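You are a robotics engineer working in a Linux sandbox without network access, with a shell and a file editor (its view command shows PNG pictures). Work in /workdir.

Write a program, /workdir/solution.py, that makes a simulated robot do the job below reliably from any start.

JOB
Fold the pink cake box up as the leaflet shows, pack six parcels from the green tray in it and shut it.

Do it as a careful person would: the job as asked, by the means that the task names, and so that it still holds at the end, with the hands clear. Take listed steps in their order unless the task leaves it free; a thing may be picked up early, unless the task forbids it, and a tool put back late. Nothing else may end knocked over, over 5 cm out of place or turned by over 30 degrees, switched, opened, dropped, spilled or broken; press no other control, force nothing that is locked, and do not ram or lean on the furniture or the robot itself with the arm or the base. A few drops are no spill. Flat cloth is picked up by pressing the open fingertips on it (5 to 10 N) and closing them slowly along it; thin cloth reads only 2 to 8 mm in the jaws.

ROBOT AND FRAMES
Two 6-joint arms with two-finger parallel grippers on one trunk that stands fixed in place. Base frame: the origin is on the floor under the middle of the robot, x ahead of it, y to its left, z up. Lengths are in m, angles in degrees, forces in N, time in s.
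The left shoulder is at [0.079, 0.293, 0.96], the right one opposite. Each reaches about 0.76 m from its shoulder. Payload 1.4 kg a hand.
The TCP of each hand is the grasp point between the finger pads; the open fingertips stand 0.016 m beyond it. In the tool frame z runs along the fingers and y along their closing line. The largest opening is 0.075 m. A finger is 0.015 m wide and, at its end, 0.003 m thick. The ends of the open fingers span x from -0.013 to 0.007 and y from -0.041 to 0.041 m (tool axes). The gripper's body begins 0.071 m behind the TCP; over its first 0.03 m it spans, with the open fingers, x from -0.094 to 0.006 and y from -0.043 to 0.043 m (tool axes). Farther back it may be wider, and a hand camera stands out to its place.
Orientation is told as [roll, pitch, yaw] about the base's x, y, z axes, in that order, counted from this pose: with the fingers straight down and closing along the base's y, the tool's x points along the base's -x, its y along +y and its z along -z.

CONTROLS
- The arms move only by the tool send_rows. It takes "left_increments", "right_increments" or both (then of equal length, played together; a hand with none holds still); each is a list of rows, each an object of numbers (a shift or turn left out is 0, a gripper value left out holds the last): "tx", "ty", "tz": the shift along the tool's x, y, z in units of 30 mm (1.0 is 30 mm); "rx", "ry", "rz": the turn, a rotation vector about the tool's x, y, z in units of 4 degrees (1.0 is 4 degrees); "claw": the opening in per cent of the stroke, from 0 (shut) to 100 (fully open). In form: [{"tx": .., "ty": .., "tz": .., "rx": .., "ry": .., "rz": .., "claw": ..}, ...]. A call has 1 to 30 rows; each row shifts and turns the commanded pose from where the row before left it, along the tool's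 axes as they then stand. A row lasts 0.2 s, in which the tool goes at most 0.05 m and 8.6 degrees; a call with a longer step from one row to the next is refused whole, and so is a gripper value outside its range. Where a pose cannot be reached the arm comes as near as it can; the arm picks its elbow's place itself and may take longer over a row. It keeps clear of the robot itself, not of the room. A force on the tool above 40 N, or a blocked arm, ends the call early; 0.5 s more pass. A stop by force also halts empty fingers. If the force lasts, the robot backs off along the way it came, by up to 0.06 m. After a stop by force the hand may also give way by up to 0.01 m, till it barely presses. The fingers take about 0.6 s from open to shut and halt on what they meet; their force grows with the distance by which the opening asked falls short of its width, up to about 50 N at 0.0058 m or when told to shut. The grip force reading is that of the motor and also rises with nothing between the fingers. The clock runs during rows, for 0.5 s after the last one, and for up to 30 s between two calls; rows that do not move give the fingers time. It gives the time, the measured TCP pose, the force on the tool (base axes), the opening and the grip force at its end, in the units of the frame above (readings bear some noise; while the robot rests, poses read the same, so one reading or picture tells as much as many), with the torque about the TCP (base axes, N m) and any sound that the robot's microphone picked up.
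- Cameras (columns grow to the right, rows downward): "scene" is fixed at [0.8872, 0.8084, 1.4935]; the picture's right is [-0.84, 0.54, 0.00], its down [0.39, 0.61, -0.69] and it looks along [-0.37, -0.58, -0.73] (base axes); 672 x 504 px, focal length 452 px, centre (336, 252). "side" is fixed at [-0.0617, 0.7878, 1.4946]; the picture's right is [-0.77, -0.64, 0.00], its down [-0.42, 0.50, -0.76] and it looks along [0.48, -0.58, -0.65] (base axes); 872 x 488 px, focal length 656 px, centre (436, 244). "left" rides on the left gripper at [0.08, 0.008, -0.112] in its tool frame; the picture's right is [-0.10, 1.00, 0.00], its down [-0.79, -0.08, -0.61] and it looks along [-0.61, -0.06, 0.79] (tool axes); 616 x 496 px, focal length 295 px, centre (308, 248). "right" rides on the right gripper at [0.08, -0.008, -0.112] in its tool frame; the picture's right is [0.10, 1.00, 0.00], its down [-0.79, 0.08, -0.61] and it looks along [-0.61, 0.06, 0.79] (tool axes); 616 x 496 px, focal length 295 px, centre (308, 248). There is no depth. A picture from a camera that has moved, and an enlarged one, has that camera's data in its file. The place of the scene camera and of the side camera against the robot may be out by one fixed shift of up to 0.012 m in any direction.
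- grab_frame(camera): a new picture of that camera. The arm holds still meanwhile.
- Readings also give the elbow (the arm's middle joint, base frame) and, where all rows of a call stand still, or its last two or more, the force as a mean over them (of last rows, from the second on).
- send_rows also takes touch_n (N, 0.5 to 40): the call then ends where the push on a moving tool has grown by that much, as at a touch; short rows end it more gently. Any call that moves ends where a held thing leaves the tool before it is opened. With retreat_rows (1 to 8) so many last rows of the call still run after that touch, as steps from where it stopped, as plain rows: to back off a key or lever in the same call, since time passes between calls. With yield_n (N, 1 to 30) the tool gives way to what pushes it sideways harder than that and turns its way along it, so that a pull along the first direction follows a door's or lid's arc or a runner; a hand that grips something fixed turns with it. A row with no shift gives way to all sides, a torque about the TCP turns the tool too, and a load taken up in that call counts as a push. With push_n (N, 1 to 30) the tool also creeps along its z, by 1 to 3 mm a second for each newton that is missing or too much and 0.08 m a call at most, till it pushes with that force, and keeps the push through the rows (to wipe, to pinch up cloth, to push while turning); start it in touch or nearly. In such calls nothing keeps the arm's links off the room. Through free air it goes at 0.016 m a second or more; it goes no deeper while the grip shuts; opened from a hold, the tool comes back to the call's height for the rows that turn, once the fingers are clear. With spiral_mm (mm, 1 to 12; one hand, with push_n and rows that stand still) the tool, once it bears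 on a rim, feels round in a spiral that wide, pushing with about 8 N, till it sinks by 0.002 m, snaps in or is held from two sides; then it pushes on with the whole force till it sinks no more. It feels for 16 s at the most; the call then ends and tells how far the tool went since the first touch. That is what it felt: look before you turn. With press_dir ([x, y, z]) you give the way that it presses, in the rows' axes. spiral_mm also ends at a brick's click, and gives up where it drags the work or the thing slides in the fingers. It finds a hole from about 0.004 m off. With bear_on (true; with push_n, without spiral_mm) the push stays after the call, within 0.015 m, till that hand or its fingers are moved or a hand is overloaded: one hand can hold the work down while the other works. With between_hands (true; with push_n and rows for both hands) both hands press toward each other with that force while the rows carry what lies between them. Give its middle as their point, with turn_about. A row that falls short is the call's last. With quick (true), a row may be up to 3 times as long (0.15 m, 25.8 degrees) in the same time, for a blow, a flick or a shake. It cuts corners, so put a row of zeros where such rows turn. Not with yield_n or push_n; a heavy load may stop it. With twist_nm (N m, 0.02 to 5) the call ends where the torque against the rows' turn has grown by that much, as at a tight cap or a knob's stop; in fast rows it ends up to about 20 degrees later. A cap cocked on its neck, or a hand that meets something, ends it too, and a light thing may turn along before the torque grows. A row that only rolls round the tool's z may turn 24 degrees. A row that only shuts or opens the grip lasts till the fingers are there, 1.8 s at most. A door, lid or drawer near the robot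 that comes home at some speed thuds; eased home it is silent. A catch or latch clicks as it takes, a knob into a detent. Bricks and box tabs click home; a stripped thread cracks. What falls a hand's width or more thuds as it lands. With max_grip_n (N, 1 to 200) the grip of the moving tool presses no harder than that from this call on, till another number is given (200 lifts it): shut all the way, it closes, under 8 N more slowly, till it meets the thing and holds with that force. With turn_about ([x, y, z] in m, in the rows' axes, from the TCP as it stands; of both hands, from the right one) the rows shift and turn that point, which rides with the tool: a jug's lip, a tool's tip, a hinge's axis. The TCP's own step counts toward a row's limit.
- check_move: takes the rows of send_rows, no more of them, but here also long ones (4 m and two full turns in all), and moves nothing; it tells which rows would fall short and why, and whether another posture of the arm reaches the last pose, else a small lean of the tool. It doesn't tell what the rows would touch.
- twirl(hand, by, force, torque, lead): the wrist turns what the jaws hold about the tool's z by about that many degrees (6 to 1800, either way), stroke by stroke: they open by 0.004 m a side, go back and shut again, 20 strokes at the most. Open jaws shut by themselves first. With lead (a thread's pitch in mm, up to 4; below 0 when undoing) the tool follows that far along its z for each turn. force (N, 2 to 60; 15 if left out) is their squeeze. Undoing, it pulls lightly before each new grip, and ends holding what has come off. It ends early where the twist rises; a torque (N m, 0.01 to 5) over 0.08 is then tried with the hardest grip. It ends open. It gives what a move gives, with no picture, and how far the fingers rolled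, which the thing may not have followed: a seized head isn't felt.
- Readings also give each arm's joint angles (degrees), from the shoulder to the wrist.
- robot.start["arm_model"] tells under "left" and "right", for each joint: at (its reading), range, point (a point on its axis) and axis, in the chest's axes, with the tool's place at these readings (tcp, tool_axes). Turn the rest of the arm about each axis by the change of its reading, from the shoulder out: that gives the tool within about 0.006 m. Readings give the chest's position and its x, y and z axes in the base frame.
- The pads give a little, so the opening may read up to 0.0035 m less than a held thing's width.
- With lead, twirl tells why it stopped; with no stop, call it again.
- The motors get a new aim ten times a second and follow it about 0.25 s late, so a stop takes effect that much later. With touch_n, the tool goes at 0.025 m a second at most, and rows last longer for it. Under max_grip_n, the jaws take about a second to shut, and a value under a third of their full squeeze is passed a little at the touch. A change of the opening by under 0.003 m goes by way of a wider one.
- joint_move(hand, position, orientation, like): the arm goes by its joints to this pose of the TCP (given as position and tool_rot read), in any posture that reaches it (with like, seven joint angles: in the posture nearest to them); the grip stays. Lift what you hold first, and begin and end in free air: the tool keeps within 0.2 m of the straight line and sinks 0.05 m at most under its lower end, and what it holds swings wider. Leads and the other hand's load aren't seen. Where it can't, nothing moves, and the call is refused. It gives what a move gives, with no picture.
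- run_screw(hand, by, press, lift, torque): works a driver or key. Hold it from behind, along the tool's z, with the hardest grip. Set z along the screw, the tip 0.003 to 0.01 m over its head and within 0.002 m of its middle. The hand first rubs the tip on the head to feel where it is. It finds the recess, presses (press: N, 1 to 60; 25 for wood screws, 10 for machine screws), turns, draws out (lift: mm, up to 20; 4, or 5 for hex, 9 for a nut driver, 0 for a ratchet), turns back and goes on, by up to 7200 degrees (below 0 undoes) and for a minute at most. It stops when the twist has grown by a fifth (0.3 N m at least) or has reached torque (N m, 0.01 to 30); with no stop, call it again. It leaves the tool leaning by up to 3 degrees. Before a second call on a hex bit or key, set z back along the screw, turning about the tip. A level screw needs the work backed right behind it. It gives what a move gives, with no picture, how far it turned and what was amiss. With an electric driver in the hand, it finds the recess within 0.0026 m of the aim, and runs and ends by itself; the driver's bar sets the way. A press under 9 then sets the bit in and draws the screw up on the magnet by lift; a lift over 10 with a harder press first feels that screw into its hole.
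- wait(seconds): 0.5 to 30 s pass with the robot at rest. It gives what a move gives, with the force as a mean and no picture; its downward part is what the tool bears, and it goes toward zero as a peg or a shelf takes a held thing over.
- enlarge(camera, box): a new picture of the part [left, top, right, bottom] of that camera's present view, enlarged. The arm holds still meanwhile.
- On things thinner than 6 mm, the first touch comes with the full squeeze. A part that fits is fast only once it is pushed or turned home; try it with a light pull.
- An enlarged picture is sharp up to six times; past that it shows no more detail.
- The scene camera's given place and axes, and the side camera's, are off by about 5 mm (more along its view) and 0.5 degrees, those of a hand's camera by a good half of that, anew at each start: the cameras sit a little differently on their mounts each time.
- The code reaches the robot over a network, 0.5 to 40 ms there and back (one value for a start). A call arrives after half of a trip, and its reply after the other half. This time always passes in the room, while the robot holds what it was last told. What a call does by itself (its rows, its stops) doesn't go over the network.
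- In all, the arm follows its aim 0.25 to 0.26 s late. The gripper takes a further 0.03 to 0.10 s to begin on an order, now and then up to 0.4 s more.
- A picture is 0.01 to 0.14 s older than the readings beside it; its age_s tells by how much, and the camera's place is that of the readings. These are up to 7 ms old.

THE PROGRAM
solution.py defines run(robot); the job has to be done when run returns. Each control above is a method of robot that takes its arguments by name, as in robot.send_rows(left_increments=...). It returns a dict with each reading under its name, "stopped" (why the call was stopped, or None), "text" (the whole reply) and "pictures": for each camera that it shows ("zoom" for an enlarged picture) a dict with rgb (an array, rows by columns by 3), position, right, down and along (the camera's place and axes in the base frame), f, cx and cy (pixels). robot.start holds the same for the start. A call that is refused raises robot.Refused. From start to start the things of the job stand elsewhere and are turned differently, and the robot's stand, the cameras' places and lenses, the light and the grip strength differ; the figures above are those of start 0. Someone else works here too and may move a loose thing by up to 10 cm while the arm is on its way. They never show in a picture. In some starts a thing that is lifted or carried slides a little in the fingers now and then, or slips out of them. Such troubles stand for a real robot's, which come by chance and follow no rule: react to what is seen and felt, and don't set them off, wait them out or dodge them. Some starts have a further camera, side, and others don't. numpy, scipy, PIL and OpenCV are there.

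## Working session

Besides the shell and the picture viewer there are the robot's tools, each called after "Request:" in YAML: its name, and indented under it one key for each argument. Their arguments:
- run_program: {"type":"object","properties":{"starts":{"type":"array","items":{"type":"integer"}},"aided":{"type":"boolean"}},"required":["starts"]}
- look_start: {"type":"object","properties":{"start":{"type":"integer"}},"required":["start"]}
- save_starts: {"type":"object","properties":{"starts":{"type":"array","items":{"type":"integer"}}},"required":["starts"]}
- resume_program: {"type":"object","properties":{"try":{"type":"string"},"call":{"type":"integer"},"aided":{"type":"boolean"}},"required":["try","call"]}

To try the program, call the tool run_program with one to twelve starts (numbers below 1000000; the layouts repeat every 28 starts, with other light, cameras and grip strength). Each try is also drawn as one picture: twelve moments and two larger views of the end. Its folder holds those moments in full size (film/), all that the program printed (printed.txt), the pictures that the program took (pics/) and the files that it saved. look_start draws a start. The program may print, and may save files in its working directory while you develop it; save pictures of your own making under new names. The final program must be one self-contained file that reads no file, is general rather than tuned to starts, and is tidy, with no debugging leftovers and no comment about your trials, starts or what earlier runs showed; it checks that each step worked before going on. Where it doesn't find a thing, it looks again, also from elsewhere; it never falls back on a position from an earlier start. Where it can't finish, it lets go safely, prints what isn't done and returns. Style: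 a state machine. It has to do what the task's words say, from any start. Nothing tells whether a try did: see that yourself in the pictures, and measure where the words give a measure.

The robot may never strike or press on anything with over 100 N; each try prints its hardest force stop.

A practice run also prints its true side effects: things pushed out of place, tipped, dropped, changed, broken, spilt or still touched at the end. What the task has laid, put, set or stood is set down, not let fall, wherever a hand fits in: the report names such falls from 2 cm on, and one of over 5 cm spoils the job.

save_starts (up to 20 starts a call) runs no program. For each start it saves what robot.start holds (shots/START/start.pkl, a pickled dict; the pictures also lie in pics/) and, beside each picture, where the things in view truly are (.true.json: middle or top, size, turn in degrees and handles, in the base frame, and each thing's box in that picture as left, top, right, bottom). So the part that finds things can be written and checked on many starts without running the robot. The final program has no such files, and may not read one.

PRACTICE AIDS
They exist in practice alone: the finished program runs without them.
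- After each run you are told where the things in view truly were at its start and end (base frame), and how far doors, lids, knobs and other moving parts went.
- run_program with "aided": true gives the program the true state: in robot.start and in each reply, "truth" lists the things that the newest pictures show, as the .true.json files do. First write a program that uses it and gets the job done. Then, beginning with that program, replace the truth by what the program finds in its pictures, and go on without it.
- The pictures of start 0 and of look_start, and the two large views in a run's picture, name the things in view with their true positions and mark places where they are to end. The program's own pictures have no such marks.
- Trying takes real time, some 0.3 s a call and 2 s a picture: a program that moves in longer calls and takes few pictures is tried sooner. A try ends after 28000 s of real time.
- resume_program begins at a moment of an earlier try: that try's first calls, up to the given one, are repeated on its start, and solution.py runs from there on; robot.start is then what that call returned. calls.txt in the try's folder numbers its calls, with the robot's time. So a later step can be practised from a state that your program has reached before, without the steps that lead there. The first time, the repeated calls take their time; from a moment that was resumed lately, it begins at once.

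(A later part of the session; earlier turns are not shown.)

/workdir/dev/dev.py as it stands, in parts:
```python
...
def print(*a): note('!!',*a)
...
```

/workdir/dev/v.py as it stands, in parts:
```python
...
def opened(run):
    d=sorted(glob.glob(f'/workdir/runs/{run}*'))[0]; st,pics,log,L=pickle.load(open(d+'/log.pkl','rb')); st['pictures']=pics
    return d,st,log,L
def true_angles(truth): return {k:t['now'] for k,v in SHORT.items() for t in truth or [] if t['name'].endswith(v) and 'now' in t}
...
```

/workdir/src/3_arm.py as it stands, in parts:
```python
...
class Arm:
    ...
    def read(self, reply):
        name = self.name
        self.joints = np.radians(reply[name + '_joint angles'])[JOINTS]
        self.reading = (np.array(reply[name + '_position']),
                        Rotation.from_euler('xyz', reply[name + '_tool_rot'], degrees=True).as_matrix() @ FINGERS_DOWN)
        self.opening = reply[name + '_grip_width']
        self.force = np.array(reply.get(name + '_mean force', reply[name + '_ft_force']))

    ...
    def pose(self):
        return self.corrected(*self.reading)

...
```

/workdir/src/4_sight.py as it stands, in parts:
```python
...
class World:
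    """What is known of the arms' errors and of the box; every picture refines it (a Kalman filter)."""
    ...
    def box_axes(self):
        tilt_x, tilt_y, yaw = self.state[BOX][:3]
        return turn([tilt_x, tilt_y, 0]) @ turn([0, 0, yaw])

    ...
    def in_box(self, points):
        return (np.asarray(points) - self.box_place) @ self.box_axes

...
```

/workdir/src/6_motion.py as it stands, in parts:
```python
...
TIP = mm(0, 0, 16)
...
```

```bash
cd /workdir; cat src/8_lid.py; for s in 35 51 46; do echo == $s; grep -v "  see s" runs/073_start$s/log.txt | sed -n '/STATE back/,$p' | cut -c1-150 | head -32; done
```

```text
# ---------------------------------------------------------------- the lid
LID_FLEX = 12
TUCK, TUCK_FOLD = 66, 118
# The angles of the back wall, the lid and its tuck: sprung open, ajar and shut.
LID_SHAPES = list(product(range(38, 79, 8), range(6, 63, 8), [50])) + [(87, lid, 86) for lid in range(65, 98, 3)]


def backed(pose, distance):
    return pose[0] - distance * pose[1][:, 2], pose[1]


def tuck_grip(world, angle, rest, offset, pitch, flip, tuck=TUCK):
    """The pose in which the jaws hold the edge of the tuck while the back wall is bent from its rest to this angle."""
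    fold, shift = world.frames({'back': angle, 'lid': min(0.8 * (angle - rest), LID_FLEX), 'tuck': tuck})['tuck']
    across, outward, face = fold.T
    tool = about(face, pitch) @ np.column_stack([-flip * across, -flip * face, -outward])
    return fold @ mm(offset, 320, 0) + shift - tool @ TIP, tool


def lid_slope(world):
    """The angle at which the end of the open lid stands, seen from the foot of the back wall."""
    return world.angles['back'] + 0.77 * world.angles['lid']


def lid_block(world, back, lid):
    fold, shift = world.frames({'back': back, 'lid': lid})['lid']
    return shift + fold @ mm(0, 217, 20), fold, mm(92, 81, 22)


def plan_tuck_lift(world):
    """The grip on the tuck with which to lift the lid off the table, and the angle that it gets to."""
    start = world.angles['back']
    for end in (46, 40, 35):
        motions = [(0.2 * abs(grip[1]), *map(np.array, zip(*(tuck_grip(world, angle, start, *grip) for angle in (start, end / 2, end)))), grip)
                   for grip in product((0, -35), range(-10, 41, 10), (1, -1))]
        motions = [motion for motion in motions
                   if world.room_for('left', motion[1][:1], motion[2][:1], 0.02, ['tuck'], other=[]) > 0]
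        if motions and (motion := handiest(world, 'left', motions, 0.004, 0, ignore=carried_by(['back']), other=[])):
            return motion[3], end
    raise Trouble('the tuck is out of reach')


def pin_floor(mover, swept):
    """The right hand holds the floor down, clear of the rising lid and of these blocks."""
    spots = [mm(x, y, 0) for y in (0, -25) for x in (0, -40, 40)]
    anchor = plan_pin(mover.world, 'right', spots, swept + [lid_block(mover.world, 92, 14)])
    if anchor is None:
        raise Trouble('the right hand cannot hold the floor down')
    pin(mover, 'right', anchor, 14)


def lift_lid(mover):
    """Pinch the tuck, give it its last fold, and bend the back wall up by it till a finger fits under the lid."""
    world, arm, start = mover.world, mover.arms['left'], mover.world.angles['back']
    grip, end = plan_tuck_lift(world)
    mover.travel('left', backed(tuck_grip(world, start, start, *grip), 0.04), 0.04)
    pin_floor(mover, [block for angle in (start, end / 2, end)
                      for block in arm.blocks(arm.reach(*tuck_grip(world, angle, start, *grip))[0], 0.03)])
    mover.confirm('left')
    rest = 0.6 * (end - 12)
    way = [tuck_grip(world, angle, start, *grip) for angle in np.linspace(start, end, 14)]
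    back = [tuck_grip(world, angle, rest, *grip) for angle in np.linspace(end, rest, 9)]
    folding = [tuck_grip(world, start, start, *grip, tuck) for tuck in np.linspace(TUCK, TUCK_FOLD, 7)]
    world.expect('tuck', TUCK, 5)
    world.loosen_together(('back', 'lid'), list(product(range(0, 31, 2), range(0, 13, 4))))
    mover.settle('left', backed(way[0], 0.035), 0.0015, 2)
    mover.follow('left', [backed(way[0], distance) for distance in (0.022, 0.01, 0, 0)])
    mover.grip('left', 0.)
    check_pinch(mover, 'tuck')
    mover.follow('left', folding + folding[-1:] * 15)
    mover.follow('left', folding[::-1])
    mover.follow('left', way + way[-1:] * 16)
    mover.follow('left', back + back[-1:])
    mover.follow('left', back[-1:] * 3 + [backed(back[-1], distance) for distance in (0.01, 0.03, 0.05, 0.07)], 0.024)
    mover.look('left')


def behind_lid(world, back, lid, inset, gap=0.0045):
    """The point off the lid's outer face, so far in from its end."""
    fold, shift = world.frames({'back': back, 'lid': lid})['lid']
    return fold @ [0, 0.298 - inset, -gap] + shift


def pushing_point(world, back, lid):
    """Where a fingertip pushes the lid: near its end at first, later toward its middle, to leave room for the other hand."""
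    inset = np.interp(back, [20, 50, 90], [0.024, 0.033, 0.023]) + np.interp(lid, [14, 30, 60], [0, 0.017, 0.072])
    return behind_lid(world, back, lid, inset)


def raising_points(world):
    """The way of a fingertip that comes in behind the end of the lid and pushes the back wall upright, and the lid's last angle."""
    bent = np.clip(world.angles['lid'] - 8, 0, 44)
    rest = min(lid_slope(world) - 0.77 * bent, 55)
    low = max(rest - 11, 3.5)
    points = [behind_lid(world, angle, bent, inset) for angle, inset in ((rest, -0.05), (low, -0.03), (low, -0.005), (low, 0.012))]
    points += list(np.linspace(points[-1], pushing_point(world, low, bent), 2 + int(bent / 15))[1:-1])
    return points + [pushing_point(world, angle, bent + np.clip(0.5 * (angle - rest), 0, LID_FLEX))
                     for angle in np.linspace(low, 91, int((91 - low) / 4.5) + 1)[1:]], bent + LID_FLEX


def tip_at(point, tool):
    return point - tool @ TIP, tool


def plan_push(world, points):
    """The handiest tool axes with which the shut fingers, coming from behind the lid, pass through these points."""
    lean = -32 * world.box_axes[:2, 1] + 12 * unit(world.box_place - world.arms['left'].points[0])[:2]
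    points = np.array(points)[np.linspace(0, len(points) - 1, 7).round().astype(int)]
    motions = [(0.4 * cost, points - tool @ TIP, [tool] * len(points)) for cost, tool in stances(lean, (0, 10, 20))]
    motion = handiest(world, 'left', motions, 0, 0.003, ignore=list(PANELS))
    if motion is None:
        raise Trouble('the lid is out of reach')
    return motion[2][0]


def raise_back(mover):
    """Push the lid from behind till the back wall stands, and hold it there for the crease to set."""
    world = mover.world
    points, _ = raising_points(world)
    tool = plan_push(world, points)
    mover.travel('left', tip_at(points[0], tool), 0.)
    if 'right' not in mover.pins:
        pin_floor(mover, mover.arms['left'].blocks())
    poses = [tip_at(point, tool) for point in raising_points(world)[0]]
    world.loosen_together(('back', 'lid'), list(product(range(10, 63, 4), range(0, 41, 8))))
    mover.follow('left', poses)
    mover.rest(8)
    mover.follow('left', poses[-2::-1])
    unpin(mover, 'right')
    mover.park('right')


def plan_stop(world, other):
    """The tool axes with which the shut fingers of the right hand keep the box from sliding, and guide the tuck."""
    points = world.in_room([mm(0, -93, 30), mm(0, -125, 50), mm(0, -120, 135), tuck_point(64, 108), tuck_point(82, 108)])
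    lean = 40 * world.box_axes[:2, 1] + 10 * unit(world.box_place - world.arms['right'].points[0])[:2]
    motions = [(0.3 * cost, [points[0] - tool @ TIP], [tool]) for cost, tool in stances(lean, (0, 10, 20))
               if world.arms['right'].reach(points - tool @ TIP, np.array([tool] * len(points)))[1].min() > 4]
    motion = motions and handiest(world, 'right', motions, 0, 0.002, other=other)
    if not motion:
        raise Trouble('the front of the box is out of reach')
    return motion[2][0]


def tuck_frame(lid, tuck):
    return panel_frames({'back': 88, 'lid': lid + 2, 'tuck': tuck})['tuck']


def tuck_point(lid, tuck):
    """Where in the box's frame a fingertip bears on the outside of the tuck, above the rim."""
    fold, shift = tuck_frame(lid, tuck)
    return fold @ [0, 0.298 + np.interp(lid, [76, 82], [0.03, 0.015]), -0.0035] + shift


def on_lid(world, tool, *angles):
    return [tip_at(pushing_point(world, 90, lid), tool) for lid in angles]


def tuck_in(mover, depth):
    """The left hand pushes the lid over; the right one backs the box at first, then bends the tuck in to this angle.

    Meanwhile the lid is held between the two fingertips, so that the box does not slide. Returns the left tool's axes.
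    """
    world, arm = mover.world, mover.arms['left']
    points, bent = raising_points(world)
    left = plan_push(world, points + [pushing_point(world, 90, lid) for lid in np.linspace(bent, 90, 13)])
    swept = [block for pose in on_lid(world, left, bent, 60, 90) for block in arm.blocks(arm.reach(*pose)[0], 0)]
    right = plan_stop(world, swept + [lid_block(world, 90, lid) for lid in (30, 45, 60)])

    def ahead(*places):
        return [tip_at(world.in_room(mm(0, *place)), right) for place in places]

    def both(lids, tucks):
        lids, tucks = np.broadcast_arrays(lids, tucks)
        efforts = np.interp(tucks, [55, 100], [0, 1])
        presses = [(-(2 + 5 * effort) * UP - 2 * effort * world.box_axes[:, 1], TIP) for effort in efforts]
        pushes = [(effort * (3.5 * world.box_axes @ tuck_frame(lid, tuck)[0][:, 2] + 1.5 * UP), TIP)
                  for lid, tuck, effort in zip(lids, tucks, efforts)]
        tips = [tip_at(world.in_room(tuck_point(*pair)), right) for pair in zip(lids, tucks)]
        mover.play({'left': mover.way_through('left', on_lid(world, left, *lids), presses),
                    'right': mover.way_through('right', tips, pushes)})

    mover.travel('left', tip_at(points[0], left), 0.)
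    mover.travel('right', *ahead((-115, 60)), 0.)
    mover.confirm('right')
    mover.follow('right', ahead((-113, 45), (-110, 32), (-103, 30), (-97, 30), (-93, 30), (-93, 30)))
    mover.settle('right', *ahead((-93, 30)), 0.002, 2)
    world.move_box(world.box_place, -0.004 * world.box_axes[:, 1], 0)
    points, bent = raising_points(world)
    world.loosen_together(('back', 'lid', 'tuck'), LID_SHAPES)
    mover.follow('left', [tip_at(point, left) for point in points])
    mover.follow('left', on_lid(world, left, *np.arange(min(bent + 5, 55), 56, 5), 55))
    mover.follow('right', ahead((-105, 35), (-125, 50), (-132, 80), (-130, 110), (-115, 135)))
    mover.follow('left', on_lid(world, left, 60, 64, 64), None, [(-2 * UP, TIP)])
    for tucks in ((5, 20, 32, 44, 55), (62, 70, 78), (85, 92, 98), (depth, depth)):
        both(64, tucks)
    for lids in ((66, 68, 70), (72, 74, 76), (78, 80, 82, 82)):
        both(lids, depth)
    mover.follow('right', ahead((-82, 60), (-100, 66), (-120, 75), (-145, 90)))
    return left


def press_lid(mover, tool, start, allowance):
    """Press the lid home from this angle; if it goes down, within the allowance, hold it there for its creases to set."""
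    world, arm = mover.world, mover.arms['left']
    home, = on_lid(world, tool, 90)
    mover.follow('left', on_lid(world, tool, *np.arange(start, 90, 2), 90, 90), None, [(-6 * UP, TIP)])
    if arm.pose[0][2] < home[0][2] + allowance:
        mover.follow('left', [home] * 3, None, [(-9 * UP, TIP)])
        mover.rest(10)
    mover.follow('left', [raised(home, height) for height in (0, 0.005, 0.01, 0.02, 0.04, 0.07, 0.1, 0.13)])


def shut_lid(mover, depth):
    world = mover.world
    if world.angles['back'] + world.angles['lid'] < 160:
        return press_lid(mover, tuck_in(mover, depth), 84, -0.001)
    tool = plan_push(world, [pushing_point(world, 90, lid) for lid in (60, 90)])
    mover.travel('left', raised(*on_lid(world, tool, 72), 0.02), 0.)
    press_lid(mover, tool, 72, 0.004)
== 35
506 STATE back t=845 [398 204  -6] nea=89 nw=88 fw=93 nbe=88 fbe=87 tuc=86
510   see r pin 0.79,0.79/121  d [0 0 0] e [ 3 -1 -1]
513   see l lift_lid 0.89/255  d [1 0 0] e [ 4 -2 -1]
524   see l lift_lid 0.83,0.85/244  d [1 4 0] e [ 4 -1 -1] bac=16 lid=-0
534   see l find_box 0.80,0.82,0.82/320  d [ 2 -3 -2] e [4 0 1] bac=14(9) lid=4
534 !! Trying to fold the back wall: the back wall does not stay up
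534 STATE recover t=915 [402 204  -7] nea=89 rim=80 inn=99 fro=90 bac=9 nfe=90 nbe=89 fbe=88
537   see l find_box 0.82,0.82,0.82/316  d [0 0 0] e [4 0 0] bac=12(9) lid=7
537 STATE back t=918 [402 204  -8] nea=89 rim=80 inn=99 fro=90 bac=9 nfe=90 nbe=89 fbe=88
541   see r pin 0.77,0.77/111  d [-1 -1  0] e [ 3 -1  0] bac=16 lid=-0 tuc=69(86)
550   see l find_box 0.83,0.80,0.80/309  d [1 1 0] e [3 0 0] bac=23(37) lid=35(13) tuc=70(86)
550 !! Trying to fold the back wall: the back wall does not stay up
550 STATE recover t=961 [402 204  -8] nea=89 nw=87 fw=93 rim=80 bac=37 nbe=89 lid=13 tuc=86
553   see l find_box 0.84,0.84,0.84/305  d [0 1 0] e [3 1 0] bac=23(37) lid=35(13) tuc=70(86)
553 STATE back t=964 [402 205  -8] nea=89 nw=87 fw=93 rim=80 bac=37 nbe=89 lid=13 tuc=86
556   see l slide_box 0.77,0.77/66  d [ 1 -2 -1] e [ 4 -1 -1] bac=23(37) lid=35
563   see l slide_box 0.80,0.80/113  d [-1  0  0] e [3 0 0] bac=23(36) lid=35
568   see r pin 0.79,0.76/212  d [2 0 0] e [ 5 -1  0] bac=34 lid=16 tuc=70(86)
577   see l find_box 0.83,0.83,0.83/304  d [-1  0  0] e [3 0 0] bac=21(41) lid=38(13) tuc=70(86)
577 !! Trying to fold the back wall: the back wall does not stay up
577 STATE recover t=1021 [403 232  -3] nea=90 nw=87 fw=93 bac=41 nbe=89 fbe=88 lid=13 tuc=86
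580   see l find_box 0.77,0.77,0.77/330  d [0 0 0] e [3 0 0] bac=22(41) lid=37(13) tuc=70(86)
580 STATE back t=1024 [403 232  -3] nea=90 nw=87 fw=93 bac=41 nbe=89 fbe=88 lid=13 tuc=86
583   see l slide_box 0.84,0.83/68  d [ 1 -1  0] e [ 4 -1  0] bac=22(41) lid=37
590   see l slide_box 0.88/82  d [0 0 0] e [4 0 0] bac=22(40) lid=37
595   see r pin 0.73,0.73/212  d [ 2 -1  0] e [ 5 -2  0] bac=27 lid=31 tuc=70(86)
604   see l find_box 0.83,0.84,0.84/188  d [-1  2  0] e [5 0 0] bac=28(38) lid=37(23) tuc=70(86)
604 !! Trying to fold the back wall: the back wall does not stay up
604 STATE recover t=1081 [400 235 -13] nw=87 fw=93 rim=80 bac=38 nbe=89 fbe=88 lid=23 tuc=86
607   see l find_box 0.83,0.83,0.83/189  d [0 0 0] e [5 0 0] bac=28(38) lid=37(23) tuc=70(86)
607 STATE back t=1083 [400 235 -13] nw=87 fw=93 rim=80 bac=38 nbe=89 fbe=88 lid=23 tuc=86
610   see l slide_box 0.86/70  d [ 0 -3  0] e [ 5 -3  0] bac=22(38) lid=40
== 51
544 STATE back t=892 [438 227 -13] nea=92 nw=94 fw=92 nbe=88 fbe=87 tuc=53
548   see r pin 0.68,0.86/258  d [3 1 0] e [2 2 1]
551   see l lift_lid 0.96/170  d [-1 -1  0] e [1 1 0]
561   see l lift_lid 0.96/137  d [1 3 0] e [1 0 0] bac=16 lid=-1
569 OUT OF REACH travel<peer<find_box<back
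573   see l find_box 0.34,0.90/391  d [ 3 -7 -3] e [0 1 1] bac=7(5) lid=12
573 !! Trying to fold the back wall: the back wall does not stay up
573 STATE recover t=965 [444 224 -16] nea=92 rim=84 inn=95 fro=89 bac=5 nfe=90 nbe=89 fbe=88
576   see l find_box 0.90/394  d [-1  1  0] e [-1  2  1] bac=6(5) lid=13
576 STATE back t=968 [443 225 -16] nea=92 rim=84 inn=95 fro=89 bac=5 nfe=90 nbe=89 fbe=88
580   see r pin 0.81,0.85/241  d [4 0 0] e [2 2 0] bac=6 lid=12
589   see l find_box 0.78,0.78,0.78/379  d [-1 -2 -1] e [0 2 1] bac=15(5) lid=4
589 !! Trying to fold the back wall: the back wall does not stay up
589 STATE recover t=1013 [445 223 -18] nea=92 nw=94 rim=84 inn=95 bac=5 nfe=90 nbe=89 fbe=88
592   see l find_box 0.89/378  d [ 0 -1  0] e [0 1 1] bac=11(5) lid=10
592 STATE back t=1016 [445 222 -18] nea=92 nw=94 rim=84 inn=95 bac=5 nfe=90 nbe=89 fbe=88
595   see l slide_box 0.81,0.73/63  d [ 1 -2  0] e [1 0 0] bac=18(5) lid=0
602   see l slide_box 0.86/80  d [ 1 -1  0] e [-1  1  1] bac=18(6) lid=0
604 !! Trying to fold the back wall: the right hand cannot reach [0.4  0.22 0.76]
604 STATE recover t=1034 [438 245  -7] nea=91 nw=94 fw=92 bac=6 nbe=89 fbe=88 lid=18 tuc=65
607   see l find_box 0.92/372  d [1 1 0] e [0 3 1] bac=10(6) lid=13(18)
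607 STATE back t=1039 [438 247  -7] nea=91 nw=94 rim=84 inn=95 bac=6 nbe=89 fbe=88 lid=18
610   see l slide_box 0.77,0.79/151  d [-1 -1  0] e [-1  2  1] bac=12(6) lid=8
618   see l slide_box 0.86/180  d [-1 -3  0] e [-1  0  1] bac=12(6) lid=9
619 !! Trying to fold the back wall: the lid is out of reach
619 STATE recover t=1054 [441 249 -18] nea=91 rim=84 inn=95 fro=89 bac=6 nfe=90 ffe=90 nbe=89
622   see l find_box 0.91/350  d [-1  1  0] e [-1  1  0] rim=77(84) bac=11(6) lid=13
622 STATE back t=1060 [440 250 -19] nea=91 rim=84 inn=95 fro=89 bac=6 nfe=90 nbe=89 fbe=88
625   see l slide_box 0.84/151  d [0 0 0] e [-1  1  1] rim=77(84) bac=11(6) lid=13
633   see l slide_box 0.82,0.83/192  d [1 2 0] e [-2  1  0] rim=77(84) bac=13(7) lid=8
639   see r pin 0.92/88  d [-1  2  0] e [-2  3  0] rim=77(84) bac=11 lid=14
649   see l find_box 0.76,0.91/370  d [ 4 -3 -1] e [0 1 1] rim=76(84) bac=8(6) lid=24(27)
== 46
657 STATE back t=1079 [400 213  -8] nw=90 fw=88 nbe=88 fbe=88 tuc=42
661   see r pin 0.78,0.78/128  d [ 2 -1 -1] e [-4 -2 -1]
664   see l lift_lid 0.79,0.80/251  d [-1  2  1] e [-6  0  0]
675   see l lift_lid 0.83,0.84/248  d [1 4 0] e [-5  1  0] bac=16 lid=-1
685   see l find_box 0.92/370  d [ 2  0 -1] e [-7  2  0] bac=29(29) lid=-2
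685 !! Trying to fold the back wall: the back wall does not stay up
685 STATE recover t=1147 [402 217  -9] nea=91 nw=90 rim=87 inn=92 bac=29 nfe=90 nbe=89 fbe=90
688   see l find_box 0.89/370  d [0 0 0] e [-6  2  0] bac=27(29) lid=0(-3)
688 STATE back t=1150 [403 217  -9] nea=91 nw=90 rim=87 inn=92 bac=29 nbe=89 fbe=90 lid=-3
692   see r pin 0.66,0.72/107  d [ 3 -2  0] e [-3  0  0] bac=24 lid=9
701   see l find_box 0.92/217  d [-4  2  0] e [-7  1  0] bac=40(40) lid=0(-0)
701 STATE count t=1191 [402 216  -9] nea=91 nw=90 fw=88 rim=87 bac=40 nbe=89 fbe=90
720 STATE take t=1232 [402 216  -9] nea=91 nw=90 fw=88 bac=40 nbe=89 tuc=66
728 STATE put t=1244 [402 216  -9] nea=91 nw=90 fw=88 bac=40 nbe=89 tuc=66
731   see r put_parcel 0.78,0.80/152  d [ 2 -1  0] e [-5  1 -1]
736 STATE take t=1255 [404 216 -10] far=89 nw=90 rim=87 inn=92 fro=89 nfe=90 ffe=90 tuc=66
746 STATE put t=1274 [404 216 -10] nea=91 far=89 rim=87 inn=92 fro=89 nfe=90 ffe=90 fbe=90
749   see l put_parcel 0.80,0.79/155  d [-2  0  0] e [-7  0  0]
755 STATE take t=1284 [402 215  -9] far=89 fw=88 rim=87 inn=92 bac=40 ffe=90 nbe=89 fbe=90
765 STATE put t=1303 [402 215  -9] nea=91 nw=90 fw=88 bac=40 nbe=89 tuc=66
768   see r put_parcel 0.76,0.74/165  d [2 0 0] e [-5  0 -1]
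773 STATE take t=1313 [404 215 -10] far=89 nw=90 rim=87 inn=92 fro=89 nfe=90 ffe=90 tuc=66
782 STATE put t=1331 [404 215 -10] nea=91 far=89 rim=87 inn=92 fro=89 nfe=90 ffe=90 fbe=90
785   see l put_parcel 0.86/167  d [-2  0  0] e [-7  1 -1]
791 STATE take t=1342 [402 216 -10] nea=91 nw=90 rim=87 inn=92 bac=40 nfe=90 nbe=89 fbe=90
801 STATE put t=1361 [402 216 -10] nea=91 nw=90 fw=88 bac=40 nbe=89 tuc=66
804   see r put_parcel 0.74,0.74/162  d [2 0 0] e [-4  0  0]
809 STATE take t=1372 [404 215 -10] far=89 nw=90 rim=87 inn=92 fro=89 nfe=90 ffe=90 tuc=66
818 STATE put t=1389 [404 215 -10] nea=91 far=89 rim=87 inn=92 fro=89 nfe=90 ffe=90 fbe=90
821   see l put_parcel 0.85/150  d [-2  0  0] e [-6  0  0]
827 STATE take t=1400 [402 215 -10] nea=91 far=89 rim=87 inn=92 fro=89 bac=40 nbe=89 fbe=90
837 STATE put t=1419 [402 215 -10] nea=91 nw=90 fw=88 bac=40 nbe=89 tuc=66
```

```bash
cd /workdir; for x in "35 506 550" "51 544 590" "46 657 701" "33 505 545"; do set -- $x; echo == $1; python3 dev/v.py 073_start$1 $2 $3 bac,lid,tuc | cut -c1-170; done; grep "STATE back" runs/073_start33/log.txt
```

```text
== 35
507 travel l8 [-43 342 46|-43 306 63] F[-2 -3 1] w40.0/0 box[-3 1 0 1] bac=-0 lid=0 tuc=86 
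508 travel r22 [7 -22 28] F[1 0 1] w0.0/40 box[-3 1 0 1] tuc=86 
511 pin r6 [3 -28 -0] F[-2 -4 15] w0.0/40 box[-3 1 -1 1] tuc=86 
514 settle l2 [-43 339 45|-43 303 62] F[-0 0 1] w40.0/0 box[-4 1 -1 1] tuc=86 
515 settle l2 [-41 339 43|-41 302 59] F[-3 -4 -0] w40.0/0 box[-4 1 -1 1] tuc=86 
516 lift_lid l4 [-35 326 13|-35 289 29] F[-0 -1 2] w40.0/0 box[-4 1 -1 1] tuc=86 
517 lift_lid l1 [-35 306 20] F[1 2 2] w2.0/52 box[-4 1 -1 1] tuc=66 
518 lift_lid l22 [-35 288 20] F[-0 2 1] w2.0/52 box[-4 1 -1 1] lid=0 tuc=118 
519 lift_lid l7 [-34 308 21] F[-1 -2 2] w2.0/52 box[-4 2 -1 -0] tuc=69 
520 lift_lid l30 [-33 195 192] F[4 1 0] w2.0/52 box[-3 3 -1 -0] tuc=66 
521 lift_lid l10 [-34 289 97] F[-4 -2 -1] w2.0/52 box[-3 4 -1 1] tuc=67 
522 lift_lid l7 [-43 303 161|-43 279 163] F[0 0 -1] w24.1/0 box[-3 4 -1 1] tuc=69 
526 travel l11 [1 340 69] F[-3 -4 0] w0.0/39 box[-3 1 -1 1] tuc=69 
527 raise_bac l23 [1 58 187] F[4 3 0] w0.0/39 box[-1 -3 -1 -1] lid=29 tuc=86 
528 raise_bac l [2 57 187] F[2 2 0] w0.0/39 box[-1 -3 -1 -1] lid=27 tuc=86 
529 raise_bac l22 [6 344 55] F[1 1 -1] w0.0/39 box[-1 -4 -1 -2] tuc=86 
530 unpin r5 [8 -21 41] F[1 1 -1] w0.0/40 box[-1 -3 -1 -2] tuc=86 
531 travel r21 [-52 -633 195] F[2 -1 -0] w0.0/40 box[-1 -3 -1 -2] bac=9 lid=11 tuc=86 
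532 travel l21 [-38 42 176] F[-0 0 1] w0.0/38 box[-1 -3 -1 -2] bac=9 
535 travel l2 [-38 43 175] F[-4 1 -0] w0.0/39 box[-4 -1 -1 -1] bac=9 
538 travel l14 [0 337 76] F[-0 -0 1] w0.0/38 box[-4 -1 -1 -0] bac=9 lid=11 tuc=86 
539 travel r22 [7 -22 28] F[-1 -2 1] w0.0/40 box[-4 -1 -1 -0] tuc=86 
542 pin r6 [4 -27 -0] F[-1 -2 17] w0.0/40 box[-3 1 -1 -0] tuc=86 
543 raise_bac l23 [0 58 186] F[3 2 1] w0.0/39 box[-2 -0 -1 -0] lid=28 tuc=86 
544 raise_bac l [1 58 186] F[2 1 0] w0.0/39 box[-2 -0 -1 -0] lid=28 tuc=86 
545 raise_bac l22 [5 344 58] F[1 1 -2] w0.0/38 box[-2 1 -1 -0] 
546 unpin r5 [9 -19 42] F[0 0 -2] w0.0/40 box[-2 1 -1 -0] 
547 travel r21 [-32 -630 194] F[0 -0 0] w0.0/40 box[-2 1 -1 -0] bac=37 lid=13 tuc=86 
548 travel l18 [-38 41 175] F[0 1 2] w0.0/39 box[-2 1 -1 -0] bac=37 lid=13 tuc=86 
== 51
545 travel l10 [-22 340 49|-21 304 65] F[-0 -1 1] w40.0/0 box[1 -1 0 -0] bac=-0 lid=0 tuc=53 
546 travel r23 [-35 -26 27] F[1 1 1] w0.0/37 box[1 -1 0 -0] tuc=53 
549 pin r6 [-36 -28 -0] F[0 0 18] w0.0/37 box[-2 -2 -1 -1] tuc=53 
552 settle l2 [-19 336 42|-18 300 59] F[-4 -5 1] w40.0/0 box[-1 -1 -1 -0] tuc=53 
553 lift_lid l4 [-2 325 16|-1 288 32] F[-1 -1 2] w40.0/0 box[-1 -0 -1 -0] lid=-0 tuc=53 
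554 lift_lid l1 [-2 306 21|-2 304 21] F[1 2 0] w2.2/51 box[-1 -0 -1 -0] lid=0 tuc=66 
555 lift_lid l22 [-2 286 20] F[0 2 -1] w2.0/51 box[-1 -1 -1 -1] lid=0 tuc=117 
556 lift_lid l7 [-0 309 22|-0 307 22] F[-3 -6 1] w2.2/51 box[-0 -0 -1 -1] lid=0 tuc=68 
557 lift_lid l30 [8 194 192] F[1 2 -0] w2.0/50 box[4 -0 -1 -3] lid=13 tuc=64 
558 lift_lid l10 [-2 291 97|-2 288 98] F[-3 -3 -1] w2.2/51 box[1 3 -1 -0] lid=1 tuc=66 
559 lift_lid l7 [-26 306 153|-25 282 154] F[1 -0 -2] w24.1/0 box[-0 3 -1 -0] tuc=65 
563 travel l11 [-2 337 63] F[4 6 -2] w0.0/38 box[0 -2 -1 -0] tuc=65 
564 raise_bac l23 [9 60 188] F[3 2 -0] w0.0/39 box[5 -9 -1 -5] lid=42 tuc=65 
565 raise_bac l [11 60 188] F[3 2 0] w0.0/39 box[5 -9 -1 -5] lid=42 tuc=65 
566 raise_bac l22 [7 350 63] F[-3 -4 2] w0.0/39 box[5 -8 -1 -4] tuc=65 
567 unpin r5 [-31 -25 43] F[1 2 -2] w0.0/37 box[5 -8 -1 -4] tuc=65 
568 travel r22 [-10 -666 193] F[3 -0 0] w0.0/37 box[5 -8 -1 -4] bac=5 lid=13 tuc=65 
569 travel l21 [6 343 120] F[-2 -2 1] w0.0/39 box[5 -8 -1 -4] bac=5 lid=13 tuc=65 
571 travel l19 [-40 40 175] F[-0 1 2] w0.0/39 box[5 -8 -1 -4] bac=5 
574 travel l6 [-47 47 169] F[-3 -0 -1] w0.0/38 box[0 -1 -1 -1] bac=5 
577 travel l15 [-2 338 73] F[0 -0 2] w0.0/39 box[2 -2 -1 -1] bac=5 lid=13 tuc=65 
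578 travel r23 [-34 -26 26] F[-3 -7 1] w0.0/38 box[2 -2 -1 -1] tuc=65 
581 pin r6 [-38 -31 -2] F[-0 -4 16] w0.0/38 box[-1 -3 -1 -0] tuc=65 
582 raise_bac l23 [-1 51 181] F[3 2 0] w0.0/38 box[0 -5 -1 -2] lid=55 tuc=65 
583 raise_bac l [-1 50 181] F[3 2 0] w0.0/38 box[0 -5 -1 -2] lid=55 tuc=65 
584 raise_bac l22 [8 349 71] F[-3 -3 1] w0.0/39 box[0 -5 -1 -2] tuc=65 
585 unpin r5 [-33 -19 42] F[1 1 -2] w0.0/37 box[0 -5 -1 -2] tuc=65 
586 travel r22 [28 -667 192] F[3 -2 1] w0.0/37 box[0 -5 -1 -2] bac=5 lid=18 tuc=65 
587 travel l19 [-51 48 170] F[0 -0 3] w0.0/39 box[0 -5 -1 -2] bac=5 
590 travel l2 [-50 49 169] F[-2 -1 0] w0.0/38 box[0 -2 -1 -1] bac=5 
== 46
658 travel l7 [-42 343 50|-41 306 66] F[-4 -4 1] w40.0/0 box[6 1 0 0] bac=-0 lid=0 tuc=42 
659 travel r22 [6 -26 27] F[-1 -1 1] w0.0/41 box[6 1 0 0] tuc=42 
662 pin r6 [2 -30 0] F[-2 -4 16] w0.0/40 box[4 2 -1 1] tuc=42 
665 settle l2 [-43 337 46|-43 300 62] F[1 1 0] w40.0/0 box[5 1 -1 0] tuc=42 
666 settle l2 [-40 341 46|-40 304 62] F[-2 -5 1] w40.0/0 box[5 1 -1 0] tuc=42 
667 lift_lid l4 [-35 327 16|-35 290 32] F[0 1 1] w40.0/0 box[5 1 -1 0] tuc=39 
668 lift_lid l1 [-33 309 24|-33 307 25] F[-1 1 4] w2.2/52 box[5 1 -1 0] tuc=66 
669 lift_lid l22 [-36 285 23] F[-2 -3 8] w1.9/52 box[5 1 -1 0] lid=-0 tuc=118 
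670 lift_lid l7 [-33 311 25] F[-0 -0 5] w1.9/52 box[6 2 -1 0] tuc=69 
671 lift_lid l30 [-32 197 193] F[3 2 0] w1.9/52 box[7 3 -1 -1] tuc=68 
672 lift_lid l10 [-34 291 97] F[-2 -1 -0] w1.9/52 box[6 4 -1 0] tuc=69 
673 lift_lid l7 [-43 306 162|-43 282 163] F[0 -0 -1] w24.0/0 box[6 4 -1 0] tuc=66 
677 travel l5 [-1 338 69] F[-3 -4 -0] w0.0/40 box[6 0 -1 0] tuc=66 
678 raise_bac l23 [-1 60 186] F[2 2 1] w0.0/40 box[8 -1 -1 -1] lid=11 tuc=66 
679 raise_bac l [-0 60 186] F[2 1 0] w0.0/40 box[8 -1 -1 -1] lid=11 tuc=66 
680 raise_bac l22 [5 345 60] F[-0 1 -1] w0.0/40 box[8 -1 -1 -1] tuc=66 
681 unpin r5 [6 -28 41] F[0 -1 -3] w0.0/40 box[8 -1 -1 -1] tuc=66 
682 travel r21 [-26 -646 192] F[4 -1 1] w0.0/40 box[8 -1 -1 -1] bac=29 lid=-3 tuc=66 
683 travel l18 [-40 42 177] F[-1 -0 2] w0.0/40 box[8 -1 -1 -1] bac=29 
686 travel l2 [-41 42 175] F[-3 -1 0] w0.0/40 box[7 -1 -1 0] bac=29 lid=-3 
689 travel l12 [-1 321 118] F[-0 -1 1] w0.0/40 box[7 -1 -1 0] bac=29 lid=-3 tuc=66 
690 travel r22 [5 -27 25] F[-1 -2 2] w0.0/40 box[7 -1 -1 0] tuc=66 
693 pin r6 [3 -28 0] F[-2 -4 17] w0.0/40 box[3 1 -1 0] tuc=66 
694 raise_bac l19 [-1 59 185] F[2 3 1] w0.0/40 box[3 1 -1 0] lid=12 tuc=66 
695 raise_bac l [-0 59 186] F[-1 1 -0] w0.0/40 box[3 1 -1 0] lid=12 tuc=66 
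696 raise_bac l18 [6 321 124] F[1 1 0] w0.0/40 box[3 1 -1 0] tuc=66 
697 unpin r5 [6 -22 41] F[2 3 -1] w0.0/40 box[3 1 -1 0] tuc=66 
698 travel r21 [-21 -646 193] F[2 -1 1] w0.0/40 box[3 1 -1 0] bac=40 lid=-0 tuc=66 
699 travel l21 [-9 50 172] F[-1 1 1] w0.0/40 box[3 1 -1 0] bac=40 lid=-0 
== 33
505 nip l5 [-33 299 12|-34 259 -0] F[0 2 25] w41.8/0 box[7 3 0 1] bac=-0 lid=0 tuc=97 
506 nip l4 [-33 296 26|-34 260 0] F[0 1 22] w44.2/0 box[7 3 0 1] bac=-0 lid=-0 tuc=104 
507 nip l4 [-32 291 25|-32 261 1] F[-1 -0 24] w39.1/0 box[7 3 0 1] bac=-0 lid=0 tuc=112 
508 nip l [-31 291 25|-32 261 1] F[-0 0 24] w39.1/0 box[7 3 0 1] bac=-0 lid=0 tuc=112 
509 nip l14 [-30 336 74|-29 263 60] F[-0 -1 -2] w74.2/0 box[7 5 0 -0] bac=-0 lid=0 tuc=64 
510 travel l4 [-31 228 84] F[3 2 -1] w0.0/43 box[7 5 0 -0] bac=-0 lid=0 tuc=64 
514 travel l8 [-50 342 54|-49 304 68] F[1 1 1] w40.0/0 box[7 2 1 -1] bac=-0 lid=0 tuc=64 
515 travel r23 [-33 -25 24] F[-0 -1 1] w0.0/43 box[7 2 1 -1] tuc=64 
518 pin r6 [-38 -29 -2] F[1 -1 19] w0.0/43 box[5 4 -1 -1] tuc=64 
521 settle l2 [-49 337 51|-48 300 66] F[-1 -1 2] w40.0/0 box[7 2 -0 -0] tuc=64 
522 settle l2 [-47 338 49|-47 301 63] F[-3 -4 -0] w40.0/0 box[7 2 -0 -0] tuc=64 
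523 lift_lid l4 [-34 327 18|-34 290 33] F[-3 -4 1] w40.0/0 box[7 2 -0 -0] lid=-0 tuc=64 
524 lift_lid l1 [-36 306 23] F[1 2 1] w1.9/56 box[7 2 -0 -0] lid=-0 tuc=67 
525 lift_lid l22 [-37 286 22] F[-2 2 1] w1.9/56 box[7 2 -0 -0] lid=0 tuc=118 
526 lift_lid l7 [-34 310 24|-34 308 25] F[-1 -3 2] w2.1/56 box[8 3 -0 -0] lid=0 tuc=69 
527 lift_lid l30 [-34 195 191] F[1 2 1] w1.9/56 box[9 4 -0 -1] lid=16 tuc=66 
528 lift_lid l10 [-36 290 96] F[-4 -3 0] w1.9/56 box[8 6 -0 -0] lid=4 tuc=67 
529 lift_lid l7 [-56 304 158|-56 280 159] F[-0 -1 -2] w24.0/0 box[8 6 -0 -0] tuc=67 
533 travel l5 [3 336 78] F[-4 -6 0] w0.0/42 box[7 2 -0 -0] tuc=67 
534 raise_bac l22 [-1 59 184] F[2 3 -0] w0.0/43 box[8 1 -0 -1] lid=14 tuc=68 
535 raise_bac l [-1 59 184] F[3 2 0] w0.0/43 box[8 1 -0 -1] lid=13 tuc=68 
536 raise_bac l21 [6 341 71] F[1 1 -1] w0.0/42 box[8 1 -0 -1] 
537 unpin r5 [-32 -27 39] F[2 4 -1] w0.0/43 box[8 1 -0 -1] 
538 travel r22 [-22 -660 196] F[3 -1 0] w0.0/43 box[8 1 -0 -1] bac=41 lid=4 tuc=68 
539 travel l18 [-8 48 168] F[-0 0 1] w0.0/43 box[8 1 -0 -1] bac=41 lid=4 
542 travel l9 [-170 163 192] F[2 2 1] w0.0/42 box[7 1 -0 -0] bac=41 lid=4 tuc=68 
543 travel r12 [148 -341 172] F[-6 -2 -1] w0.0/43 box[7 1 -0 -0] bac=41 lid=4 tuc=68 
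513 STATE back t=844 [412 225  -9] nea=90 nw=87 fw=92 nbe=88 fbe=88 tuc=64
```

```bash
cd /workdir; cat > dev/rb.py <<'E'
__name__='x'
exec(open('/workdir/dev/v.py').read())
for run in sys.argv[1:]:
  for dd in sorted(glob.glob(f'/workdir/runs/{run}*')):
    d,st,log,L=opened(dd.split('/')[-1]); w=World(st)
    for i,e in enumerate(log):
        if e['call']=='wait' and e['args']['seconds']==8:
            x=log[i-1]; w.state[:]=x['state']; a=w.arms['left']; a.read(x['reply']); p,R=a.pose; Rb=w.box_axes.T@R
            T=true_angles(x['reply'].get('truth')); aft=next((true_angles(y['reply'].get('truth')) for y in log[i+1:] if 'back' in true_angles(y['reply'].get('truth'))),{})
            y=[y for y in log[:i-1] if y['call']=='send_rows' and 'left_increments' in y['args']][-1]; a.read(y['reply']); s=w.in_box(a.pose[0]+a.pose[1]@TIP)*1e3
            bef=next((true_angles(y['reply'].get('truth')) for y in log[i-2::-1] if 'back' in true_angles(y['reply'].get('truth'))),{})
            print(d[14:],e['n'],'z',Rb[:,2].round(2),'x',Rb[:,0].round(2),'start',s.round(),'top lid',T.get('lid'),'back',T.get('back'),'before',bef.get('back'),'after',aft.get('back'),aft.get('lid'),'rows',x['args']['left_increments'])
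E
python3 dev/rb.py 070 071 073
```

```text
070_start0 659 z [ 0.35 -0.3  -0.89] x [ 0.19 -0.9   0.38] start [  2. 339.  68.] top lid 26.5 back None before 10.1 after 38.4 11.2 rows 21
070_start5 634 z [ 0.37 -0.29 -0.88] x [-0.89  0.17 -0.43] start [ -1. 339.  72.] top lid 10.7 back None before -0.0 after 42.7 0.1 rows 22
071_start12 711 z [ 0.37 -0.3  -0.88] x [-0.89  0.13 -0.43] start [ -0. 339.  70.] top lid 10.7 back None before -0.0 after 43.8 0.3 rows 22
071_start13 494 z [ 0.33 -0.27 -0.9 ] x [-0.92  0.13 -0.37] start [  1. 340.  64.] top lid 11.1 back None before -0.0 after 44.1 0.3 rows 22
071_start2 679 z [ 0.27 -0.42 -0.87] x [-0.56  0.66 -0.49] start [ -2. 337.  68.] top lid 21.6 back None before -0.0 after 38.0 8.1 rows 22
071_start26 567 z [ 0.26 -0.43 -0.87] x [-0.78  0.44 -0.45] start [  0. 338.  71.] top lid 11.1 back None before -0.0 after 43.5 0.2 rows 22
071_start3 620 z [ 0.38 -0.29 -0.88] x [-0.88  0.18 -0.44] start [ -3. 337.  73.] top lid 11.5 back None before -0.0 after 44.6 0.4 rows 21
071_start6 562 z [ 0.39 -0.34 -0.86] x [-0.92 -0.1  -0.38] start [  2. 338.  71.] top lid 11.3 back None before 0.0 after 43.0 0.2 rows 22
071_start8 604 z [ 0.35 -0.23 -0.91] x [-0.33  0.88 -0.35] start [  2. 340.  67.] top lid 69.0 back None before -0.0 after 8.1 37.0 rows 22
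071_start9 533 z [ 0.39 -0.26 -0.88] x [-0.89  0.14 -0.43] start [ -0. 335.  84.] top lid 52.7 back None before -0.0 after 27.1 26.2 rows 21
073_start31 455 z [ 0.37 -0.27 -0.89] x [-0.89  0.16 -0.42] start [ -1. 337.  69.] top lid 11.8 back None before -0.0 after 29.2 -2.5 rows 23
073_start31 482 z [ 0.36 -0.28 -0.89] x [-0.52  0.74 -0.44] start [  2. 311. 132.] top lid 12.9 back None before 30.3 after 34.5 -1.0 rows 20
073_start32 528 z [ 0.39 -0.28 -0.88] x [-0.89  0.14 -0.44] start [  2. 341.  71.] top lid 10.7 back None before -0.0 after 41.5 0.1 rows 23
073_start33 535 z [ 0.36 -0.27 -0.89] x [-0.91  0.13 -0.4 ] start [  3. 336.  76.] top lid 13.6 back None before -0.0 after 41.4 3.7 rows 22
073_start35 528 z [ 0.27 -0.45 -0.85] x [-0.5   0.69 -0.52] start [  1. 340.  67.] top lid 28.9 back None before -0.0 after 8.8 11.1 rows 23
073_start35 544 z [ 0.38 -0.3  -0.88] x [-0.93 -0.17 -0.34] start [ -1. 338.  74.] top lid 27.9 back None before 8.8 after 36.6 12.6 rows 23
073_start35 571 z [ 0.39 -0.31 -0.87] x [-0.44  0.76 -0.47] start [ -4. 270. 188.] top lid 27.1 back None before 36.2 after 40.6 12.8 rows 17
073_start35 598 z [ 0.36 -0.25 -0.9 ] x [-0.6   0.68 -0.42] start [ -6. 250. 199.] top lid 44.6 back None before 40.2 after 38.3 23.1 rows 20
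073_start35 625 z [ 0.4  -0.3  -0.87] x [-0.44  0.77 -0.47] start [ -5. 234. 211.] top lid 41.1 back None before 37.6 after 37.9 22.9 rows 18
073_start38 499 z [ 0.34 -0.27 -0.9 ] x [-0.91  0.12 -0.38] start [  3. 342.  67.] top lid 11.2 back None before -0.0 after 29.2 -2.5 rows 23
073_start38 515 z [ 0.35 -0.27 -0.9 ] x [ 0.3  -0.88  0.38] start [ -4. 323. 114.] top lid 13.5 back None before 29.2 after 32.3 -1.7 rows 20
073_start43 810 z [ 0.31 -0.3  -0.9 ] x [-0.95 -0.16 -0.28] start [  0. 335.  71.] top lid 10.7 back None before -0.0 after 41.4 0.1 rows 22
073_start46 679 z [ 0.37 -0.29 -0.88] x [-0.9   0.15 -0.42] start [ -1. 338.  68.] top lid 10.9 back None before -0.0 after 29.2 -2.6 rows 23
073_start46 695 z [ 0.36 -0.28 -0.89] x [-0.93 -0.2  -0.32] start [ -5. 323. 116.] top lid 12.4 back None before 29.2 after 39.7 -0.2 rows 19
073_start49 1043 z [ 0.32 -0.27 -0.91] x [-0.92  0.14 -0.37] start [ -1. 334.  75.] top lid 16.8 back None before -0.2 after 40.5 5.2 rows 22
073_start51 565 z [ 0.3  -0.26 -0.92] x [-0.62  0.68 -0.4 ] start [ -2. 337.  61.] top lid 41.7 back None before -0.0 after 5.4 13.2 rows 23
073_start51 583 z [ 0.33 -0.23 -0.91] x [-0.65  0.65 -0.4 ] start [ -7. 337.  71.] top lid 55.2 back None before 5.4 after 5.3 17.8 rows 23
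073_start51 642 z [ 0.38 -0.28 -0.88] x [-0.73  0.49 -0.47] start [  1. 330.  95.] top lid 58.5 back None before 6.6 after 6.2 26.8 rows 22
073_start51 672 z [ 0.33 -0.2  -0.92] x [-0.41  0.85 -0.33] start [ -4. 316. 113.] top lid 65.1 back None before 6.8 after 6.0 27.9 rows 22
073_start53 614 z [ 0.33 -0.29 -0.9 ] x [-0.94 -0.18 -0.29] start [  0. 339.  73.] top lid 11.0 back None before 0.0 after 41.5 0.1 rows 22
```

```bash
cd /workdir; sed -n '/def room_for/,/^    def [a-z_]*(self.*):$/p' src/4_sight.py | head -70; grep -n "def " src/4_sight.py
```

```text
    def room_for(self, hand, tcps, tools, opening, ignore=(), angles=None, other=None, berth=0.008, rough=False):
        """For each pose of a hand, the room that it has to spare; below 0 it comes too near to something.

        The other arm is given a berth. It counts where it stands, unless blocks are given in its stead.
        """
        skin, needed = (values[::13 if rough else 1] for values in hand_skin(opening))
        points = tcps[:, None] + skin @ np.swapaxes(tools, 1, 2)
        spare = (self.gaps(points, ignore, angles) - needed).min(1)
        other = self.arms[OTHER[hand]].blocks() if other is None else other
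        if other:
            spine = self.arms[hand].spine(self.arms[hand].reach(tcps, tools)[0])
            points, needed = np.hstack([points, spine]), np.r_[needed, [LINK] * spine.shape[1]] + berth
            low, high = points.min((0, 1)), points.max((0, 1))
            for place, axes, half in other:
                if gap_to_block(place, low, high) < np.linalg.norm(half) + 0.08:
                    spare = np.minimum(spare, (gap_to_block((points - place) @ axes, -half, half) - needed).min(1))
        return spare

    def edges(self, view, frames, which=None):
16:def sample(image, pixels):
21:def blurred(image, width):
28:    def __init__(self, world, camera, picture):
39:    def locate(self):
64:    def depth(self, points):
67:    def project(self, points):
71:    def on_level(self, pixels, height):
76:    def pixel_slopes(self, points, normals):
83:    def bands(self):
88:    def edge_match(self, reach):
93:        def match(pixels, normals, banded):
100:    def pink(self):
107:    def area_match(self, frames):
111:    def silhouette(self, frames, shrink=1):
124:    def behind_robot(self):
133:    def shows(self, points):
144:    def __init__(self, start):
155:    def doubt(self, part, spread):
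158:    def box_may_move(self, distance, degrees):
161:    def expect(self, hinge, angle, spread):
167:    def loosen(self, hinge, least, most):
170:    def loosen_together(self, hinges, options):
178:    def angles(self):
182:    def box_axes(self):
187:    def box_place(self):
191:    def box_lie(self):
196:    def box_lie(self, lie):
199:    def move_box(self, pivot, shift, degrees):
203:    def outline(self, panels=tuple(PANELS)):
207:    def in_room(self, points):
210:    def in_box(self, points):
213:    def frames(self, angles=None):
218:    def gaps(self, points, ignore=(), angles=None):
230:    def room_for(self, hand, tcps, tools, opening, ignore=(), angles=None, other=None, berth=0.008, rough=False):
248:    def edges(self, view, frames, which=None):
279:    def edge_slopes(self, view, frames, points, normals, owner):
293:    def fresh_play(self):
297:    def fit_box(self, view, reaches):
327:    def search_place(self, view, distance, degrees):
344:    def search_table(self, view, margin=40):
356:    def unseen(self):
359:    def search_creases(self, view):
376:    def study(self, view, distance=0.02, reaches=(8, 5, 5, 3, 3, 3), askew=0):
401:    def recall(self, view, state, cover, loose):
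405:    def aim_roughly(self, view, degrees):
411:        def score(change):
421:    def measure(self, slopes, misses, spread):
426:    def fit_fingertips(self, view):
458:def edges_of(panels):
462:def gap_to_block(points, low, high):
467:def find_steps(image, pixels, normals, reach, peaks=False):
```

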